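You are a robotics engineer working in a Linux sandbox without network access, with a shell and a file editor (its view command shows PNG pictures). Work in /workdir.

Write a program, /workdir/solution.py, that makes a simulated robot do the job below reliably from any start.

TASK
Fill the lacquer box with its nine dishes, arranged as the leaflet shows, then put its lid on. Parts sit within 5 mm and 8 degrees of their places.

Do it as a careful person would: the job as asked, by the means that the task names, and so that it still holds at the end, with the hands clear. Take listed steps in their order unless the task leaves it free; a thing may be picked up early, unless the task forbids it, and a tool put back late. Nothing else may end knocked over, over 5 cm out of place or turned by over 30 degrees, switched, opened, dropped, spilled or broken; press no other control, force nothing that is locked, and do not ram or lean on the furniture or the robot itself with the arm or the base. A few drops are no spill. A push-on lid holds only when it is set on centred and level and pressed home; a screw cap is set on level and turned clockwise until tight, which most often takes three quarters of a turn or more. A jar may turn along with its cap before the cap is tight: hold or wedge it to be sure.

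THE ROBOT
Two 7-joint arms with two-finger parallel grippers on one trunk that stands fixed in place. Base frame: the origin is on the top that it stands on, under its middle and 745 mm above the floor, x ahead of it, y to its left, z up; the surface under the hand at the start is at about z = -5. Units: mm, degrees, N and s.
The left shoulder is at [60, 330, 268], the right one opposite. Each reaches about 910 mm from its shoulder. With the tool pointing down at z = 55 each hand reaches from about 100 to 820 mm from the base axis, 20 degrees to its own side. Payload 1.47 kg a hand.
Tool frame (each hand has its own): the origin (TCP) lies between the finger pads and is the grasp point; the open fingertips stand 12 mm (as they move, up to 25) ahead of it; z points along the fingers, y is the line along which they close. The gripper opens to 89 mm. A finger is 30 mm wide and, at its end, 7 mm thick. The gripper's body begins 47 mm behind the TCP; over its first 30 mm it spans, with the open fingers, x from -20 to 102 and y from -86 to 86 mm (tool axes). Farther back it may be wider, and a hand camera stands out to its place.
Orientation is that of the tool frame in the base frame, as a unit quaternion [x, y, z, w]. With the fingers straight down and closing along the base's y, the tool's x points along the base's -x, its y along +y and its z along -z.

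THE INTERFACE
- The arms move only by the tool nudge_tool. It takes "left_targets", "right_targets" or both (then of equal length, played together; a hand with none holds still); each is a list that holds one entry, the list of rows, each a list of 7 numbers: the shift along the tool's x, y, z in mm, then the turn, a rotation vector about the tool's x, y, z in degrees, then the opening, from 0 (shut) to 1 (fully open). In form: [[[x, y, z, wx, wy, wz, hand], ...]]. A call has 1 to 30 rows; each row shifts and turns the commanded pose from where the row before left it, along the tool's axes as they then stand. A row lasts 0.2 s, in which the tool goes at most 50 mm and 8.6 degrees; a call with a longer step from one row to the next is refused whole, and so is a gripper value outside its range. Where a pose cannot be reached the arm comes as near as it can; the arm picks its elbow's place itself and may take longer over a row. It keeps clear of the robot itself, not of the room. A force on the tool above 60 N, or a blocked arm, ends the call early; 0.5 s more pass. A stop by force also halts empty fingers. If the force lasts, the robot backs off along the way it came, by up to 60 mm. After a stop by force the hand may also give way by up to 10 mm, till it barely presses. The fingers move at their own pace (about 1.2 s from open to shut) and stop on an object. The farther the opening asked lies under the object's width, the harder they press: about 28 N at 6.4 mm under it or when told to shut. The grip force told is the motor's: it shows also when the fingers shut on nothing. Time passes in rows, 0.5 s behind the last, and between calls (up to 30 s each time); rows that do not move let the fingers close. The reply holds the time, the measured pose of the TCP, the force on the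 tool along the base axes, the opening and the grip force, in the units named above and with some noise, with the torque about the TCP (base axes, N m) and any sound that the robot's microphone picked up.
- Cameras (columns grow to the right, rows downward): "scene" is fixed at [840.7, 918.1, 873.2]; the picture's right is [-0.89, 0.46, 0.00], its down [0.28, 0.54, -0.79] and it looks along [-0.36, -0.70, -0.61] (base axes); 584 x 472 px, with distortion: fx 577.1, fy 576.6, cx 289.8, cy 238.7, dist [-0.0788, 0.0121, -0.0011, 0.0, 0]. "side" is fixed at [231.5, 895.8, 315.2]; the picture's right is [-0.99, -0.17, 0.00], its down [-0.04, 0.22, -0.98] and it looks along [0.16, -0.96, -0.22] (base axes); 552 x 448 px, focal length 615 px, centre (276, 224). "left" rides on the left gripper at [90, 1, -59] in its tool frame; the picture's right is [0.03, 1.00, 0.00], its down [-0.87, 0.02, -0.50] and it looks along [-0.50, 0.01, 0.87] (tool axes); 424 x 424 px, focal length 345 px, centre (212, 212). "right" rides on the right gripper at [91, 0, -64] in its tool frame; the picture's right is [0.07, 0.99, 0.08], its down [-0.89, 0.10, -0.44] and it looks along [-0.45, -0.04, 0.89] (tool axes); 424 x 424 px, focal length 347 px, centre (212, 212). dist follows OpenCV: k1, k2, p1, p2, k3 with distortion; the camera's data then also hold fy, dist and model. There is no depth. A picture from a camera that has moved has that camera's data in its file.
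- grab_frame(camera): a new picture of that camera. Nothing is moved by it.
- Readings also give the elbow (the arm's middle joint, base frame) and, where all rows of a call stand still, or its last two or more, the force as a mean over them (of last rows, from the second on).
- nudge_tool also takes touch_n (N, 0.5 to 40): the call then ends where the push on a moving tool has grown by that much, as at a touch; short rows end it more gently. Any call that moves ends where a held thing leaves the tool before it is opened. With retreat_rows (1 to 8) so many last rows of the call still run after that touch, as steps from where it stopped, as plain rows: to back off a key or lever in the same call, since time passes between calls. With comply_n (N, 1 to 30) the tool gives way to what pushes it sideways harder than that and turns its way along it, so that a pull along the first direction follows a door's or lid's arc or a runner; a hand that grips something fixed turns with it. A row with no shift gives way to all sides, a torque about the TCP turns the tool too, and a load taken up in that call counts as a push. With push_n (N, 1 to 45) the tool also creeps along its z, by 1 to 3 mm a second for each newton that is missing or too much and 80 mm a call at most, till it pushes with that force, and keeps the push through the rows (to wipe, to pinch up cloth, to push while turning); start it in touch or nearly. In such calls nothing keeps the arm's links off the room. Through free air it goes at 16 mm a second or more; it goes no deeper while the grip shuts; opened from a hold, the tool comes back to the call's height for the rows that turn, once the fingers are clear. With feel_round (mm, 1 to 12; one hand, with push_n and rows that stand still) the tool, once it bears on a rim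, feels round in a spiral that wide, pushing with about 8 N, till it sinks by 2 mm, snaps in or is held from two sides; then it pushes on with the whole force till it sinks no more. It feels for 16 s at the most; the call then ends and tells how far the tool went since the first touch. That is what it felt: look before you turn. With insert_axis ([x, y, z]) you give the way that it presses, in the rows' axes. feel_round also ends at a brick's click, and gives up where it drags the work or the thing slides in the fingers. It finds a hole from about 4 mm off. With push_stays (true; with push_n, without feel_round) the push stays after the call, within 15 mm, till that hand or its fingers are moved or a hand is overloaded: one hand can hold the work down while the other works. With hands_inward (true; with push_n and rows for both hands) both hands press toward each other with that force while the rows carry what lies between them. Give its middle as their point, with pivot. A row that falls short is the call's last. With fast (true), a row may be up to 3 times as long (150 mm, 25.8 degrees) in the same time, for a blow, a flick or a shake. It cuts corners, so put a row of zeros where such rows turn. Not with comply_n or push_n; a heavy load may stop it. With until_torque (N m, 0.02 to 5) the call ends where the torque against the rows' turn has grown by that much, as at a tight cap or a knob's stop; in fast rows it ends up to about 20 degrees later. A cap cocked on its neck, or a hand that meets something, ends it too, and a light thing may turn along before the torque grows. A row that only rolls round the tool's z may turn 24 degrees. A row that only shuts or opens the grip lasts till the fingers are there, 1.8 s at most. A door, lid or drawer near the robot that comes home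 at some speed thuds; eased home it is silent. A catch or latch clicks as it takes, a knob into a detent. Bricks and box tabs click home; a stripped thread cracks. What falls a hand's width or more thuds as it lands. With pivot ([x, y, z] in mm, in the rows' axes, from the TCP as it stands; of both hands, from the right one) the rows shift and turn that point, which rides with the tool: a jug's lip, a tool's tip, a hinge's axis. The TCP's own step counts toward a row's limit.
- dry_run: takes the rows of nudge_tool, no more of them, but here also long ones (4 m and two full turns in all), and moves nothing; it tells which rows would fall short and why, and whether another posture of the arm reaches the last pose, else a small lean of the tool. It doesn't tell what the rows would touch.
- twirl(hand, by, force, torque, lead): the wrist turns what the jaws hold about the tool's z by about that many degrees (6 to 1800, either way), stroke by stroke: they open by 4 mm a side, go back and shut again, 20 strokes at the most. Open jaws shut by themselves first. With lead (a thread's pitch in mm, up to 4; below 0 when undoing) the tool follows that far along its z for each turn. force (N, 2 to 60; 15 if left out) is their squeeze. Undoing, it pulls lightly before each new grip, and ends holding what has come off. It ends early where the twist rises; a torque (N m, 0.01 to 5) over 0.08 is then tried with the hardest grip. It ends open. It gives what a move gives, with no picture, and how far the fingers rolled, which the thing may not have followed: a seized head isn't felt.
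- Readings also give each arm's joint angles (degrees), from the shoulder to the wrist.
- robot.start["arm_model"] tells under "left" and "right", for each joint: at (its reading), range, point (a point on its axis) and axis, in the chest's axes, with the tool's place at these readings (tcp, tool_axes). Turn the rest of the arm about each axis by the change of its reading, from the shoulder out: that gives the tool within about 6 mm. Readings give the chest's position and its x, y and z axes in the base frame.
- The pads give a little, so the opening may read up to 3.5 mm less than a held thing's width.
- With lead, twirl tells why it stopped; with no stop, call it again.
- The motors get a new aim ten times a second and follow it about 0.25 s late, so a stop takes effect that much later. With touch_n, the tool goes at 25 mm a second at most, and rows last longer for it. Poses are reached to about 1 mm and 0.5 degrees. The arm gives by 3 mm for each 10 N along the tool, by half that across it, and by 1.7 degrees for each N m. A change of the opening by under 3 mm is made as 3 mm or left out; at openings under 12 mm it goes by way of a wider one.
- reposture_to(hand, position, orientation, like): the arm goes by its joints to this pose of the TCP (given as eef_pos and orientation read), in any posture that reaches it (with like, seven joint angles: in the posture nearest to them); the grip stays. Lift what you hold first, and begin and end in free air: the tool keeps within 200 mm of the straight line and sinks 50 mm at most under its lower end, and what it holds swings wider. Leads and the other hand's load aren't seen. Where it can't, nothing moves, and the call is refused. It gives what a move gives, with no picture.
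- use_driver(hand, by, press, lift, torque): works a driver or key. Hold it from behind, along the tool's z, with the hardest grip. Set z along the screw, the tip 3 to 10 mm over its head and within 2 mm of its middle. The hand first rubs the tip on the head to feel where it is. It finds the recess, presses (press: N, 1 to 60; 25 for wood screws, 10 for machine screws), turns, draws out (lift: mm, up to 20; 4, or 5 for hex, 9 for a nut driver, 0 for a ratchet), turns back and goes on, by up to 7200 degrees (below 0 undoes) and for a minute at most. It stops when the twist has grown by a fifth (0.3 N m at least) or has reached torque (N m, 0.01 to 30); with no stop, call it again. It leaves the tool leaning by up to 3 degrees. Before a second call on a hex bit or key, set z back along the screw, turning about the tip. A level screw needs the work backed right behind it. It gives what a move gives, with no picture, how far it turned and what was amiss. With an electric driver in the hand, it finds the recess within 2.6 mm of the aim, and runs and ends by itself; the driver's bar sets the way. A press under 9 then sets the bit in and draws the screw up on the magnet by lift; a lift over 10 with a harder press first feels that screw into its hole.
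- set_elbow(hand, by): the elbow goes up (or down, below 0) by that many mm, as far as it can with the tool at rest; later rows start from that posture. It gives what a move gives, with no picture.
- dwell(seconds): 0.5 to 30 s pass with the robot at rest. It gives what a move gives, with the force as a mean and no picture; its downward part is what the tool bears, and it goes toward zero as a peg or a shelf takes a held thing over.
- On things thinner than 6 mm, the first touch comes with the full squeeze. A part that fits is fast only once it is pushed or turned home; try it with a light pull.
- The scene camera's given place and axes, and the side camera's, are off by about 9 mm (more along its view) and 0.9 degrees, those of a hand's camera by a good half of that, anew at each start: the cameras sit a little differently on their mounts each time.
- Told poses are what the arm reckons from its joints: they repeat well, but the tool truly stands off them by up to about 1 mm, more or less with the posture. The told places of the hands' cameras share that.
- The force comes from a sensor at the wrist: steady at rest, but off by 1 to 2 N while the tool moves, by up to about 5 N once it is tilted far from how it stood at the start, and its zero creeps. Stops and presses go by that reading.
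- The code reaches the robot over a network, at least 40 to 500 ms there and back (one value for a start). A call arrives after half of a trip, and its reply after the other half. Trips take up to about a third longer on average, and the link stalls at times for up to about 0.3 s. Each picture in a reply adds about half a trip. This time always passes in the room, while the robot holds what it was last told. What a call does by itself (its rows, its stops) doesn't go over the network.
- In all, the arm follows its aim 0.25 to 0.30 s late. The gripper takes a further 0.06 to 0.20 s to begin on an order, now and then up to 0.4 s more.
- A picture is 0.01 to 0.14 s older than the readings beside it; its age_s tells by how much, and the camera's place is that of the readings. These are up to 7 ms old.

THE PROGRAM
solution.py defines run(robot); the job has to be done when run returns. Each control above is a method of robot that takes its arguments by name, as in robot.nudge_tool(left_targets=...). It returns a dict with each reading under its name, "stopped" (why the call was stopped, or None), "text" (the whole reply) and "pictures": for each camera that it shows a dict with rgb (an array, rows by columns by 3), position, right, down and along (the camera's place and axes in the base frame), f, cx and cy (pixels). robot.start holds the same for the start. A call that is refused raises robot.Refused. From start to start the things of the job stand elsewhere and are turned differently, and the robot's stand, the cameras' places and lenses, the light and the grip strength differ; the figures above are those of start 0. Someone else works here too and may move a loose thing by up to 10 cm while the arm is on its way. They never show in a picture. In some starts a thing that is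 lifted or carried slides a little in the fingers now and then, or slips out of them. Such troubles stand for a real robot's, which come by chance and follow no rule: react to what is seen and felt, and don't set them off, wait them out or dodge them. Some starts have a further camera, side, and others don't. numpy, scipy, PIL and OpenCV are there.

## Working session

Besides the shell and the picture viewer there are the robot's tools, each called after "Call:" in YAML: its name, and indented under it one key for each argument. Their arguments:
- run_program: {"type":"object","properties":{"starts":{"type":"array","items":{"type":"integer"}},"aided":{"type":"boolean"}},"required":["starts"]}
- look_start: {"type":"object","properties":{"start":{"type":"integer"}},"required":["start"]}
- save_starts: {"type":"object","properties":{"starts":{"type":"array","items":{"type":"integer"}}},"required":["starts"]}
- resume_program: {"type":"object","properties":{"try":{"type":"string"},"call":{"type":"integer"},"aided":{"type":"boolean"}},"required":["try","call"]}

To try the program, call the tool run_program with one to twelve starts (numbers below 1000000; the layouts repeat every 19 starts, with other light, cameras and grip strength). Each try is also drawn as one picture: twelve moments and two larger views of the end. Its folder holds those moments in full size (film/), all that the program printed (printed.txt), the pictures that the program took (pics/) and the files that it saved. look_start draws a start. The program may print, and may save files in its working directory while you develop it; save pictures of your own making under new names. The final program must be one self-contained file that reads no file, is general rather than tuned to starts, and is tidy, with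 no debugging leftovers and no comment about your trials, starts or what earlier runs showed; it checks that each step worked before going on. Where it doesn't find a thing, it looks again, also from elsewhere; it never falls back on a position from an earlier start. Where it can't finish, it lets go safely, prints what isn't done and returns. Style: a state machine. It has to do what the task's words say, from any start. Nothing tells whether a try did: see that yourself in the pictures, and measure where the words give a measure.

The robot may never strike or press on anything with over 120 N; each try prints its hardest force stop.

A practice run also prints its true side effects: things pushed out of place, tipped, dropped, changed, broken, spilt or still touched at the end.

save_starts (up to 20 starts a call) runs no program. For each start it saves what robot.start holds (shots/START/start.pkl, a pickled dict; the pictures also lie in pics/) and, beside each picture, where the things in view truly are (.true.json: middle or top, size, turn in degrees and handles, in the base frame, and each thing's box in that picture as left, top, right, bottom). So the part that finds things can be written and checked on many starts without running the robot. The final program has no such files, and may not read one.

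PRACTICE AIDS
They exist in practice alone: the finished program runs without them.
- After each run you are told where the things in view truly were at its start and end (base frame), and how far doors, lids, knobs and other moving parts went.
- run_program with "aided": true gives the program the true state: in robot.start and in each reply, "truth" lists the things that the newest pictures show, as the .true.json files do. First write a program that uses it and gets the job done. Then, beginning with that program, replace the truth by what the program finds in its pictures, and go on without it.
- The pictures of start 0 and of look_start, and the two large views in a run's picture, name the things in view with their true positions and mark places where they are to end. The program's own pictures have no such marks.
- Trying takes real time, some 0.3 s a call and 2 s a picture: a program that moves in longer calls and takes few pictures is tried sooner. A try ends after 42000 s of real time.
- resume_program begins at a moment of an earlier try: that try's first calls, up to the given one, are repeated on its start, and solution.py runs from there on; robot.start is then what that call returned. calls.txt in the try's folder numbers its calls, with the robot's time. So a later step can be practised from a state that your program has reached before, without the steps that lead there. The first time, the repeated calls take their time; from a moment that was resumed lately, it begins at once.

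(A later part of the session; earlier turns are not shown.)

```bash
cd /workdir && ls -la . src dev runs | head -100 && wc -l src/* dev/*.py && cat src/00_head.py src/10_geometry.py
```

```text
.:
total 44
drwxr-xr-x  9 agent agent 4096 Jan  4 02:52 .
drwxr-xr-x 22 root  root  4096 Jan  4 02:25 ..
drwxr-xr-x  2 agent agent 4096 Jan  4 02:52 dev
drwxr-xr-x  2 agent agent 4096 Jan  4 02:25 pics
drwxr-xr-x 20 agent agent 4096 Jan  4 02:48 runs
drwxr-xr-x 22 agent agent 4096 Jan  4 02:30 shots
-rw-r--r--  1 agent agent 5326 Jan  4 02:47 solution.py
drwxr-xr-x  2 agent agent 4096 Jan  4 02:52 src
drwxr-xr-x  3 agent agent 4096 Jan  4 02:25 start0
drwxr-xr-x  2 agent agent 4096 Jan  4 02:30 view

dev:
total 48
drwxr-xr-x 2 agent agent 4096 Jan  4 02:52 .
drwxr-xr-x 9 agent agent 4096 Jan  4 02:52 ..
-rw-r--r-- 1 agent agent 2832 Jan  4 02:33 common.py
-rw-r--r-- 1 agent agent 4978 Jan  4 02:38 geom.py
-rw-r--r-- 1 agent agent 1644 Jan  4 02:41 kin.py
-rw-r--r-- 1 agent agent 1191 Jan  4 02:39 leaf.py
-rw-r--r-- 1 agent agent  616 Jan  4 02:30 mont.py
-rw-r--r-- 1 agent agent 2020 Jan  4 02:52 off.py
-rw-r--r-- 1 agent agent 1255 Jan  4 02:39 reach.py
-rw-r--r-- 1 agent agent 1580 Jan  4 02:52 t.py
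-rw-r--r-- 1 agent agent 1865 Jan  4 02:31 truth.py

runs:
total 80
drwxr-xr-x 20 agent agent 4096 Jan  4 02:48 .
drwxr-xr-x  9 agent agent 4096 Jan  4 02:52 ..
drwxr-xr-x  4 agent agent 4096 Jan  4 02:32 002_start0
drwxr-xr-x  4 agent agent 4096 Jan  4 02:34 003_start0
drwxr-xr-x  4 agent agent 4096 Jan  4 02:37 004_start0
drwxr-xr-x  4 agent agent 4096 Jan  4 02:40 005_start13
drwxr-xr-x  4 agent agent 4096 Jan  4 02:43 006_start13
drwxr-xr-x  4 agent agent 4096 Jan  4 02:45 007_start13
drwxr-xr-x  4 agent agent 4096 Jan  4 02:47 008_start1
drwxr-xr-x  4 agent agent 4096 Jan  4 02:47 008_start11
drwxr-xr-x  4 agent agent 4096 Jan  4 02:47 008_start14
drwxr-xr-x  4 agent agent 4096 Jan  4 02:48 008_start15
drwxr-xr-x  4 agent agent 4096 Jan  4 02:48 008_start16
drwxr-xr-x  4 agent agent 4096 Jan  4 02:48 008_start17
drwxr-xr-x  4 agent agent 4096 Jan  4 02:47 008_start18
drwxr-xr-x  4 agent agent 4096 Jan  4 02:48 008_start2
drwxr-xr-x  4 agent agent 4096 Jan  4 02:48 008_start3
drwxr-xr-x  4 agent agent 4096 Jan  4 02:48 008_start5
drwxr-xr-x  4 agent agent 4096 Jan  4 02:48 008_start7
drwxr-xr-x  4 agent agent 4096 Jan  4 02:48 008_start8

src:
total 44
drwxr-xr-x 2 agent agent  4096 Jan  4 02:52 .
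drwxr-xr-x 9 agent agent  4096 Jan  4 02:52 ..
-rw-r--r-- 1 agent agent  1008 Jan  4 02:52 00_head.py
-rw-r--r-- 1 agent agent  7122 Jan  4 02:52 10_geometry.py
-rw-r--r-- 1 agent agent 16563 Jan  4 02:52 20_vision.py
-rw-r--r-- 1 agent agent   664 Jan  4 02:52 30_arm.py
   22 src/00_head.py
  205 src/10_geometry.py
  325 src/20_vision.py
   13 src/30_arm.py
   38 dev/common.py
   74 dev/geom.py
   31 dev/kin.py
   19 dev/leaf.py
   12 dev/mont.py
   36 dev/off.py
   19 dev/reach.py
   18 dev/t.py
   30 dev/truth.py
  842 total
"""Fill the lacquer box with its nine dishes as the leaflet shows, then put the lid on.

The hand cameras survey the table, read the leaflet and calibrate themselves on the box. Each part
is then located, gripped, measured in the hand, lowered into its place by touch and checked.
Units are mm, degrees and N; poses are 4x4 matrices in the robot's base frame.
"""
import itertools
from enum import Enum, auto

import cv2
import numpy as np
from scipy.ndimage import maximum_filter1d
from scipy.optimize import least_squares, linear_sum_assignment
from scipy.spatial import ConvexHull
from scipy.spatial.transform import Rotation

# The set at nominal size; the actual size is measured. Octagons are given from middle to flat.
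BOX_FOOT, BOX_FOOT_HEIGHT, BOX_FLOOR = 104.0, 7.0, 7.5
RIM_OUTER, RIM_INNER, RIM_HEIGHT = 96.0, 91.0, 21.0
DISH_LENGTH, DISH_WIDTH, DISH_HEIGHT, WALL = 58.4, 72.5, 32.0, 2.1
CUP_RADIUS, CUP_HEIGHT = 29.0, 47.0
LID_RADIUS, LID_HEIGHT, KNOB_RADIUS, KNOB_TOP = 101.5, 57.0, 13.0, 81.0
# ---------------------------------------------------------------- geometry

UP = np.array([0.0, 0.0, 1.0])


def wrap(angle, period=360.0):
    return (angle + period / 2) % period - period / 2


def direction(angle):
    angle = np.radians(angle)
    return np.stack([np.cos(angle), np.sin(angle), np.zeros_like(angle)], -1)


def bearing(vector):
    return np.degrees(np.arctan2(vector[1], vector[0]))


def unit(vectors):
    return vectors / (np.linalg.norm(vectors, axis=-1, keepdims=True) + 1e-12)


def apart(a, b):
    """Horizontal distance between two points."""
    return float(np.hypot(a[0] - b[0], a[1] - b[1]))


def motion(step):
    """The pose for a shift (first three numbers) and a rotation vector (last three)."""
    pose = np.eye(4)
    pose[:3, :3] = cv2.Rodrigues(np.radians(np.asarray(step[3:6], float)))[0]
    pose[:3, 3] = step[:3]
    return pose


def frame(position=(0, 0, 0), yaw=0.0):
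    return motion([*position, 0, 0, yaw])


def difference(a, b):
    """The shift and turn, in the axes of pose a, that lead to pose b."""
    step = np.linalg.inv(a) @ b
    return np.r_[step[:3, 3], Rotation.from_matrix(step[:3, :3]).as_rotvec(degrees=True)]


def transform(pose, points):
    return np.asarray(points) @ pose[:3, :3].T + pose[:3, 3]


def raised(pose, height):
    return frame(UP * height) @ pose


def yaw_of(pose):
    return bearing(pose[:3, 0])


def tilt_of(pose):
    return np.degrees(np.arccos(np.clip(pose[2, 2], -1, 1)))


def polygon(radius, sides=8):
    return direction((np.arange(sides) + 0.5) * 360 / sides) * radius / np.cos(np.pi / sides)


def wedge(inset=0.0):
    """A dish's outline, its wide side toward +x."""
    x = DISH_LENGTH / 2 - inset
    wide = DISH_WIDTH / 2 - inset * (np.tan(np.pi / 8) + 1 / np.cos(np.pi / 8))
    narrow = wide - 2 * x * np.tan(np.pi / 8)
    return np.array([[x, -wide, 0], [x, wide, 0], [-x, narrow, 0], [-x, -narrow, 0]])


def prism(outline, top, bottom=0.0):
    return np.vstack([outline + UP * bottom, outline + UP * top])


def block(x, y, z):
    return np.array(list(itertools.product(x, y, z)), float)


def padded(corners, margin):
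    """The corners of a convex solid that is grown by a margin."""
    return (corners[:, None] + margin * np.vstack([np.eye(3), -np.eye(3)])).reshape(-1, 3)


def hidden_by(corners, points, eye, margin):
    """Which points a convex solid, grown by a margin, hides from the eye."""
    planes = ConvexHull(corners).equations
    start = points @ planes[:, :3].T + planes[:, 3] - margin
    slope = (eye - points) @ planes[:, :3].T + 1e-9
    cut = -start / slope
    return np.where(slope < 0, cut, 0).max(1) < np.where(slope > 0, cut, 1).min(1)


# ---------------------------------------------------------------- models of the things

class Shape:
    """An upright prism as points on its edges, each with its direction and its two faces."""

    def __init__(self, outline, height, period, spacing):
        self.outline, self.height, self.period, self.spacing = outline, height, period, spacing
        self.foot = outline
        self.solids = [prism(outline, height)]
        self.edges = np.zeros((0, 4, 3))
        self.add_loop(outline, height, UP, 1)

    @property
    def radius(self):
        return np.linalg.norm(self.foot, axis=1).max()

    def add_edge(self, a, b, face, other_face):
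        count = max(2, round(np.linalg.norm(b - a) / self.spacing))
        rows = [[a + (b - a) * (i + 0.7) / (count + 0.4), unit(b - a), face, other_face]
                for i in range(count)]
        self.edges = np.vstack([self.edges, rows])

    def add_loop(self, outline, z, face, wall):
        """A level loop of edges; wall is 1 for an outer wall, -1 for an inner one, 0 for inlay."""
        for a, b in zip(outline, np.roll(outline, -1, 0)):
            side = wall * np.cross(unit(b - a), UP) if wall else face
            self.add_edge(a + UP * z, b + UP * z, face, side)

    def add_walls(self):
        self.add_loop(self.outline, 0, -UP, 1)
        normals = np.cross(unit(np.roll(self.outline, -1, 0) - self.outline), UP)
        for corner, face, other_face in zip(self.outline, normals, np.roll(normals, 1, 0)):
            self.add_edge(corner, corner + UP * self.height, face, other_face)


def vessel_shape(outline, inner, filling, height, period):
    shape = Shape(outline, height, period, 4.5)
    shape.add_loop(inner, height, UP, -1)
    shape.add_walls()
    grid = block(np.arange(-36, 37, 2), np.arange(-36, 37, 2), [height - 3])
    planes = ConvexHull(filling[:, :2]).equations
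    shape.filling = grid[(grid[:, :2] @ planes[:, :2].T + planes[:, 2] < 0).all(1)]
    return shape


def box_shape():
    shape = Shape(polygon(RIM_OUTER), RIM_HEIGHT, 45, 7.0)
    shape.foot = polygon(BOX_FOOT)
    shape.add_loop(polygon(RIM_INNER), RIM_HEIGHT, UP, -1)
    shape.add_loop(shape.foot, BOX_FOOT_HEIGHT, UP, 1)
    shape.add_loop(shape.foot, 0, -UP, 1)
    return shape


def lid_shape():
    shape = Shape(polygon(LID_RADIUS), LID_HEIGHT, 45, 7.0)
    shape.add_walls()
    shape.solids.append(prism(polygon(KNOB_RADIUS + 1), KNOB_TOP, LID_HEIGHT))
    petals = ((0, 17.7, 37.3, 53.2, 10.4), (22.5, 44.5, 58.0, 67.6, 6.4))
    for (turn, near, middle, far, width), i in itertools.product(petals, range(8)):
        kite = [[near, 0, 0], [middle, -width, 0], [far, 0, 0], [middle, width, 0]]
        shape.add_loop(transform(frame(yaw=turn + 45 * i), kite), LID_HEIGHT, UP, 0)
    return shape


DISH = vessel_shape(wedge(), wedge(WALL), wedge(9), DISH_HEIGHT, 360)
CUP = vessel_shape(polygon(CUP_RADIUS), polygon(CUP_RADIUS - WALL), polygon(20), CUP_HEIGHT, 45)
BOX, LID = box_shape(), lid_shape()


class Thing:
    """A part of the set. Its pose is that of the middle of its underside."""

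    def __init__(self, shape, pose, size, name=""):
        self.shape, self.pose, self.size, self.name = shape, pose, size, name
        self.quality = 0.0
        self.colour = None

    @property
    def position(self):
        return self.pose[:3, 3]

    def points(self, nominal):
        return transform(self.pose, np.asarray(nominal) * self.size)

    def solids(self):
        return [self.points(corners) for corners in self.shape.solids]

    def at(self, pose):
        return Thing(self.shape, pose, self.size, self.name)


class Leaflet:
    """The standing card. Its pose is that of the middle of its lower edge, x facing the back."""

    ASPECT, LEAN, DEPTH = 0.73, np.radians(30), 0.46

    def __init__(self, pose, width):
        self.pose, self.width = pose, width

    def points(self, across, up):
        """Places on the page, in page widths: right of the middle and up from the lower edge."""
        across, up = np.broadcast_arrays(across, up)
        local = np.stack([up * np.sin(self.LEAN), -across, up * np.cos(self.LEAN)], -1)
        return transform(self.pose, local * self.width)

    def solids(self):
        page = self.points([-0.5, 0.5, -0.5, 0.5], [0, 0, self.ASPECT, self.ASPECT])
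        strut = transform(self.pose, block([self.DEPTH], [-0.5, 0.5], [0]) * self.width)
        return [np.vstack([page, strut])]
```

```bash
cd /workdir && cat src/20_vision.py src/30_arm.py
```

```text
# ---------------------------------------------------------------- pictures

class Mount:
    """How a camera truly sits against its told place, and how well that is known."""

    def __init__(self):
        self.error = np.eye(4)
        self.doubt = 7.0


class View:
    """A picture, its camera, and the parts of the robot that stood in the way."""

    def __init__(self, picture, mount, robot_solids):
        self.rgb = np.asarray(picture["rgb"], np.float32)
        self.mount, self.robot_solids = mount, robot_solids
        self.told = frame(picture["position"])
        axes = np.column_stack([picture["right"], picture["down"], picture["along"]])
        self.told[:3, :3] = Rotation.from_matrix(axes).as_matrix()
        self.focal = np.array([picture["f"], picture.get("fy", picture["f"])])
        self.centre = np.array([picture["cx"], picture["cy"]]) - 0.5
        self.distortion = picture.get("dist")

    @property
    def pose(self):
        return self.told @ self.mount.error

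    @property
    def eye(self):
        return self.pose[:3, 3]

    def project(self, points):
        local = transform(np.linalg.inv(self.pose), points)
        flat = local[..., :2] / np.maximum(local[..., 2:], 1.0)
        if self.distortion is not None:
            k1, k2, p1, p2, k3 = self.distortion
            r2 = np.minimum((flat ** 2).sum(-1, keepdims=True), 1.5)
            skew = np.array([p2, p1])
            radial = 1 + r2 * (k1 + r2 * (k2 + r2 * k3)) + 2 * (flat @ skew)[..., None]
            flat = flat * radial + r2 * skew
        return flat * self.focal + self.centre

    def frames(self, pixels, border=3):
        return ((pixels > border) & (pixels < np.array(self.rgb.shape[1::-1]) - 1 - border)).all(-1)

    def sees(self, points, solids=()):
        seen = self.frames(self.project(points))
        for group, margin in ((self.robot_solids, self.mount.doubt), (solids, 0.7)):
            for corners in group:
                if seen.any():
                    seen[seen] = ~hidden_by(corners, points[seen], self.eye, margin)
        return seen

    def open_area(self, solids=()):
        """A mask of the pixels that show neither the robot nor one of the solids."""
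        mask = np.ones(self.rgb.shape[:2], np.float32)
        for corners in [*self.robot_solids, *solids]:
            corners = padded(corners, self.mount.doubt)
            corners = corners[(corners - self.eye) @ self.pose[:3, 2] > 10]
            if len(corners) > 2:
                cv2.fillConvexPoly(mask, cv2.convexHull(self.project(corners).astype(np.int32)), 0)
        return mask

    def colours(self, points):
        return sample(self.rgb, self.project(points)[None])[0]


def sample(image, pixels, method=cv2.INTER_LINEAR, border=cv2.BORDER_REPLICATE):
    pixels = np.clip(pixels, -9, 4000).astype(np.float32)
    return cv2.remap(image, pixels, None, method, borderMode=border)


# ---------------------------------------------------------------- exact poses from edges

class Trace:
    """The edges that one view shows across each visible edge point of a thing."""

    STEP = 0.5

    def __init__(self, view, thing, solids, reach):
        self.view = view
        edges = thing.shape.edges
        points = thing.points(edges[:, 0])
        along, face, other_face = (edges[:, i] @ thing.pose[:3, :3].T for i in (1, 2, 3))
        sight = unit(view.eye - points)
        facing = np.stack([(face * sight).sum(1), (other_face * sight).sum(1)])
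        upright = np.abs(edges[:, 1, 2]) > 0.5
        keep = (facing.max(0) > 0.15) & ~(upright & (facing.min(0) > 0)) & view.sees(points, solids)
        for corners in thing.solids():
            keep &= ~hidden_by(corners, points, view.eye, -0.2)
        self.count = int(keep.sum())
        if not self.count:
            return
        self.nominal, points = edges[keep, 0], points[keep]
        self.pixels = view.project(points)
        slopes = np.stack([view.project(points + axis) - self.pixels for axis in np.eye(3)], -1)
        tangents = unit(np.einsum("nij,nj->ni", slopes, along[keep]))
        normals = tangents[:, ::-1] * [1, -1]
        pull = np.einsum("ni,nij->nj", normals, slopes)
        outward = np.where((pull * (face + other_face)[keep]).sum(1) < 0, -1, 1)[:, None]
        self.normals, pull = normals * outward, (pull * outward) @ thing.pose[:3, :3]
        lever = (self.nominal - UP * thing.shape.height) * thing.size
        self.jacobian = np.hstack([pull, np.radians(np.cross(lever, pull))])
        outer = (edges[:, 0] * edges[:, 3]).sum(1) > 0
        window = min(np.ceil((np.abs(self.jacobian) @ reach).max()), 80) + 4
        self.scan(tangents, window, ((facing.min(0) < 0) & outer)[keep])

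    def scan(self, tangents, window, silhouette):
        """Find the peaks of the colour gradient along each normal, and how distinct they are."""
        steps = np.arange(-window - 2 * self.STEP, window + 2.5 * self.STEP, self.STEP)
        line = self.pixels[:, None] + self.normals[:, None] * steps[:, None]
        profile = np.mean([sample(self.view.rgb, line + tangents[:, None] * shift, cv2.INTER_CUBIC)
                           for shift in (-2.6, -1.3, 0, 1.3, 2.6)], 0)
        rise = profile[:, 2:] - profile[:, :-2]
        slope = np.sqrt((rise ** 2).mean(2))
        before, here, after = slope[:, :-2], slope[:, 1:-1], slope[:, 2:]
        peak = (here > before) & (here >= after) & (here > 0.4 * maximum_filter1d(here, 9))
        strength = here ** 2 / (here ** 2 + (0.1 * profile[:, 2:-2].mean(2) + 4) ** 2)
        strength[silhouette[:, None] & (rise[:, 1:-1].sum(2) < 0)] *= 0.6
        self.strength = strength * peak * self.view.frames(line[:, 2:-2], 1)
        vertex = (after - before) / np.maximum(4 * here - 2 * before - 2 * after, 1e-6)
        self.offsets = steps[2:-2] + self.STEP * np.clip(vertex, -0.5, 0.5)

    def score(self, steps, spacing):
        """How much edge each of many pose changes meets, forgiving the spacing between them."""
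        blur = np.median(np.linalg.norm(self.jacobian * spacing, axis=1)) / self.STEP
        spread = sum(maximum_filter1d(self.strength, 2 * int(extra + share * blur) + 1)
                     for extra, share in ((1, 0.2), (1.5, 0.4), (2, 0.6)))
        last = spread.shape[1] - 1
        index = np.clip(steps @ self.jacobian.T / self.STEP + last / 2 + 0.5, 0, last).astype(int)
        return spread[np.arange(self.count), index].sum(1)

    def match(self, step, tolerance):
        """For each point, the offset and weight of the best edge near where a step puts it."""
        miss = self.offsets - (self.jacobian @ step)[:, None]
        weights = self.strength * np.exp(-0.5 * (miss / tolerance) ** 2)
        best = np.arange(self.count), weights.argmax(1)
        return self.offsets[best], weights[best]


def traces_of(thing, views, solids=(), reach=np.zeros(6)):
    traces = [Trace(view, thing, solids, reach) for view in views]
    return [trace for trace in traces if trace.count >= 12]


def search_step(traces, reach):
    """The pose change within reach that meets most edges, by a coarse-to-fine beam search."""
    effect = np.sqrt((np.vstack([trace.jacobian for trace in traces]) ** 2).mean(0)) + 1e-6
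    pixels = 1.0
    while np.prod(2 * np.round(reach * effect / pixels) + 1) > 6000:
        pixels *= 1.2
    counts = np.round(reach * effect / pixels).astype(int)
    spacing = 2 * reach / (2 * counts + 1)
    steps = np.array(list(itertools.product(*(range(-n, n + 1) for n in counts)))) * spacing
    while True:
        ranking = np.argsort(-sum(trace.score(steps, spacing) for trace in traces))
        coarse = spacing * effect > 1.0
        if not coarse.any():
            return steps[ranking[0]]
        spacing = np.where(coarse, spacing / 2, spacing)
        around = np.array(list(itertools.product(*((-0.5, 0.5) if c else (0,) for c in coarse))))
        steps = (steps[ranking[:80], None] + around * spacing).reshape(-1, 6)


def fit(thing, views, reach, solids=()):
    """A copy of the thing, moved to where its edges lie in the views.

    reach gives how far it may be off in each shift and turn of its own axes (0: not at all).
    The copy's quality is the share of its visible edges that were found.
    """
    thing, reach = thing.at(thing.pose), np.asarray(reach, float)
    pivot = frame(UP * thing.shape.height * thing.size)
    free = reach > 0
    for searched in (reach, np.minimum(reach, 1.5), 0 * reach):
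        traces = traces_of(thing, views, solids, searched)
        if not traces:
            return thing
        step = search_step(traces, searched)
        jacobian = np.vstack([trace.jacobian[:, free] for trace in traces])
        for tolerance in (1.2, 0.9, 0.7, 0.7):
            offsets, weights = np.hstack([trace.match(step, tolerance) for trace in traces])
            normal = jacobian.T * weights @ jacobian + np.diag(4 / reach[free] ** 2)
            step[free] = np.linalg.solve(normal, jacobian.T @ (weights * offsets))
        thing.pose = thing.pose @ pivot @ motion(step) @ np.linalg.inv(pivot)
    thing.quality = float(np.hstack([trace.match(step, 1.2)[1] for trace in traces]).mean())
    return thing


def calibrate(box, sightings):
    """Correct a hand camera's mount, and the box's pose and size, from fits in several views."""
    views = [view for view, _ in sightings]
    mount, origin, size = views[0].mount, box.pose, box.size
    traces = [trace for view, seen in sightings for trace in traces_of(seen, [view])]
    spread = np.array([5, 5, 7, 0.6, 0.6, 0.6, 50, 50, 50, 20, 20])

    def residuals(values, matches):
        mount.error = motion(values[:6])
        box.pose, box.size = origin @ frame(values[6:9], values[9]), size + values[10] / 100
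        misses = [np.sqrt(weights) * (((trace.view.project(box.points(trace.nominal)) - trace.pixels)
                                       * trace.normals).sum(1) - offsets)
                  for trace, offsets, weights in matches]
        return np.concatenate([*misses, values / spread])

    values = np.zeros(len(spread))
    for tolerance in (0.8, 1.2, 0.9):
        matches = [(trace, *trace.match(np.zeros(6), tolerance)) for trace in traces]
        values = least_squares(residuals, values, args=(matches,), loss="soft_l1", f_scale=0.7).x
        residuals(values, matches)
        traces = traces_of(box, views)
    mount.doubt = 2.0
    return min((trace.match(np.zeros(6), 1.2)[1].mean() for trace in traces), default=0.0)


# ---------------------------------------------------------------- finding things

class Chart:
    """A grid over a part of the table on which the evidence of several views is added up."""

    def __init__(self, low, high, cell):
        self.cell = cell
        x, y = (np.arange(a, b, cell) for a, b in zip(low, high))
        self.grid = np.stack(np.meshgrid(x, y, [0.0], indexing="ij"), -1)[:, :, 0]

    def warp(self, view, image, mask, z):
        """An image and its mask as they lie on the level plane at height z."""
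        pixels = view.project(self.grid + UP * z)
        return sample(image, pixels), sample(mask, pixels, cv2.INTER_NEAREST, cv2.BORDER_CONSTANT)

    def gather(self, layers, offsets):
        """For each cell, the sum of each layer's value at its offset from that cell."""
        total = np.zeros(self.grid.shape[:2], np.float32)
        rows, columns = total.shape
        for layer, (i, j) in zip(layers, np.round(offsets[:, :2] / self.cell).astype(int)):
            if abs(i) < rows and abs(j) < columns:
                total[max(-i, 0):rows - max(i, 0), max(-j, 0):columns - max(j, 0)] += \
                    layer[max(i, 0):rows + min(i, 0), max(j, 0):columns + min(j, 0)]
        return total


def outline_layers(chart, views, solids, levels, blur, bins):
    """Charts of dark-to-bright edges by their direction, and of how well each cell was seen.

    A standing thing's outline is its foot on the side toward the camera and its top elsewhere.
    """
    edges = np.zeros((bins, *chart.grid.shape[:2]), np.float32)
    cover = np.zeros(chart.grid.shape[:2], np.float32)
    rows, columns = np.indices(cover.shape)
    for view in views:
        mask, sight = view.open_area(solids), view.eye - chart.grid
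        pixels = chart.cell * view.focal[0] / (view.eye[2] - levels[0])
        image = np.log(cv2.GaussianBlur(view.rgb[..., 1], (0, 0), 0.35 * pixels) + 40)
        for z, side in zip(levels, (1, -1)):
            flat, seen = chart.warp(view, image, mask, z)
            seen = cv2.erode(seen, None)
            dx, dy = cv2.Scharr(flat, -1, 0, 1) / 16, cv2.Scharr(flat, -1, 1, 0) / 16
            power = dx * dx + dy * dy
            facing = side * (dx * sight[..., 0] + dy * sight[..., 1]) > 0
            index = np.round(np.arctan2(dy, dx) * bins / (2 * np.pi)).astype(int) % bins
            edges[index, rows, columns] += seen * facing * power / (power + 0.06)
            cover += seen / 2
    edges = sum(weight * np.roll(edges, shift, 0)
                for shift, weight in zip(range(-2, 3), (0.4, 0.9, 1, 0.9, 0.4)))
    return [cv2.GaussianBlur(layer, (0, 0), blur / chart.cell) for layer in edges], cover


def find_outlines(shape, sizes, views, solids, chart, level, blur, count):
    """The likeliest places of a shape that stands upright at a level, best first."""
    bins = 48
    levels = level, level + shape.height * np.mean(sizes)
    edges, cover = outline_layers(chart, views, solids, levels, blur, bins)
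    loop = Shape((shape.outline + shape.foot) / 2, 0, shape.period, shape.radius / 7).edges
    best = np.zeros((3, *cover.shape), np.float32)
    for size, yaw in itertools.product(sizes, np.arange(0, shape.period, 360 / bins)):
        offsets = transform(frame(yaw=yaw), loop[:, 0] * size)
        index = np.round((bearing(loop[:, 3].T) + yaw) * bins / 360).astype(int) % bins
        score = chart.gather([edges[i] for i in index], offsets)
        score /= chart.gather([cover] * len(index), offsets) + 0.3 * len(index)
        better = score > best[0]
        best[0][better], best[1][better], best[2][better] = score[better], size, yaw
    found = []
    while len(found) < count and best[0].max() > 0.15:
        cell = np.unravel_index(best[0].argmax(), cover.shape)
        score, size, yaw = map(float, best[:, cell[0], cell[1]])
        found.append(Thing(shape, frame(chart.grid[cell] + UP * level, yaw), size))
        found[-1].quality = score
        best[0][np.linalg.norm(chart.grid - chart.grid[cell], axis=2) < 0.6 * shape.radius] = 0
    return found


def find_leaflet(views, chart, level):
    """The leaflet, by its two rows of four dark drawings on bright paper, and their contrast."""
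    columns, rows = np.array([-0.36, -0.12, 0.12, 0.36]), (0.15, 0.45)
    dark = np.array([(u + du, v + dv) for u in columns for v in rows
                     for du, dv in ((-0.06, 0), (0.06, 0), (0, -0.05), (0, 0.05))])
    bright = np.array([(u, v) for u in (-0.48, 0.48) for v in (0.05, 0.25, 0.35, 0.55, 0.7)]
                      + [(u, 0.35) for u in (-0.36, -0.24, -0.12, 0, 0.12, 0.24, 0.36)]
                      + [(u, 0.02) for u in (-0.36, -0.27, 0.03, 0.12, 0.24, 0.36)]
                      + [(u, 0.53) for u in (-0.24, 0, 0.24)]
                      + [(0.06, 0.29), (0.18, 0.29), (0.3, 0.7), (0.4, 0.7), (-0.39, 0.6)])
    images = [cv2.GaussianBlur(view.rgb.min(2), (0, 0), 2.5) for view in views]
    images = [np.minimum(image / np.percentile(view.rgb[..., 1], 90), 1)
              for image, view in zip(images, views)]
    masks = [view.open_area() for view in views]
    layers = {}

    def layer(height):
        key = round(height / 12)
        if key not in layers:
            pairs = [chart.warp(*seen, level + 12 * key) for seen in zip(views, images, masks)]
            layers[key] = ((sum(flat * mask for flat, mask in pairs) + 0.1)
                           / (sum(mask for _, mask in pairs) + 0.2))
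        return layers[key]

    def brightness(model, spots):
        offsets = model.points(*spots.T)
        return chart.gather([layer(z) for z in offsets[:, 2]], offsets) / len(spots)

    best, leaflet = -1.0, None
    for width, yaw in itertools.product(range(370, 480, 15), range(-90, 91, 3)):
        model = Leaflet(frame(yaw=yaw), width)
        score = brightness(model, bright) - brightness(model, dark)
        cell = np.unravel_index(score.argmax(), score.shape)
        if score[cell] > best:
            best, leaflet = score[cell], Leaflet(frame(chart.grid[cell] + UP * level, yaw), width)
    return leaflet, float(best)
# ---------------------------------------------------------------- the arms

def fingertip(gap):
    """How far the fingertips stand ahead of the TCP at an opening."""
    return float(np.interp(gap, [0, 22, 40, 56, 71, 80, 89], [24.8, 25.3, 24.4, 22.2, 18.7, 15.8, 12.2]))


def finger_solids(tool, gap):
    tip, inner = fingertip(gap), gap / 2
    pieces = (block([-15.5, 15.5], [inner, inner + 7], [tip - 39, tip]),
              block([-10, 10], [inner, inner + 13], [tip - 39, tip - 8]),
              block([-15, 15], [inner - 8, inner + 24], [tip - 60, tip - 36]))
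    return [transform(tool, piece * [1, side, 1]) for piece in pieces for side in (1, -1)]
```

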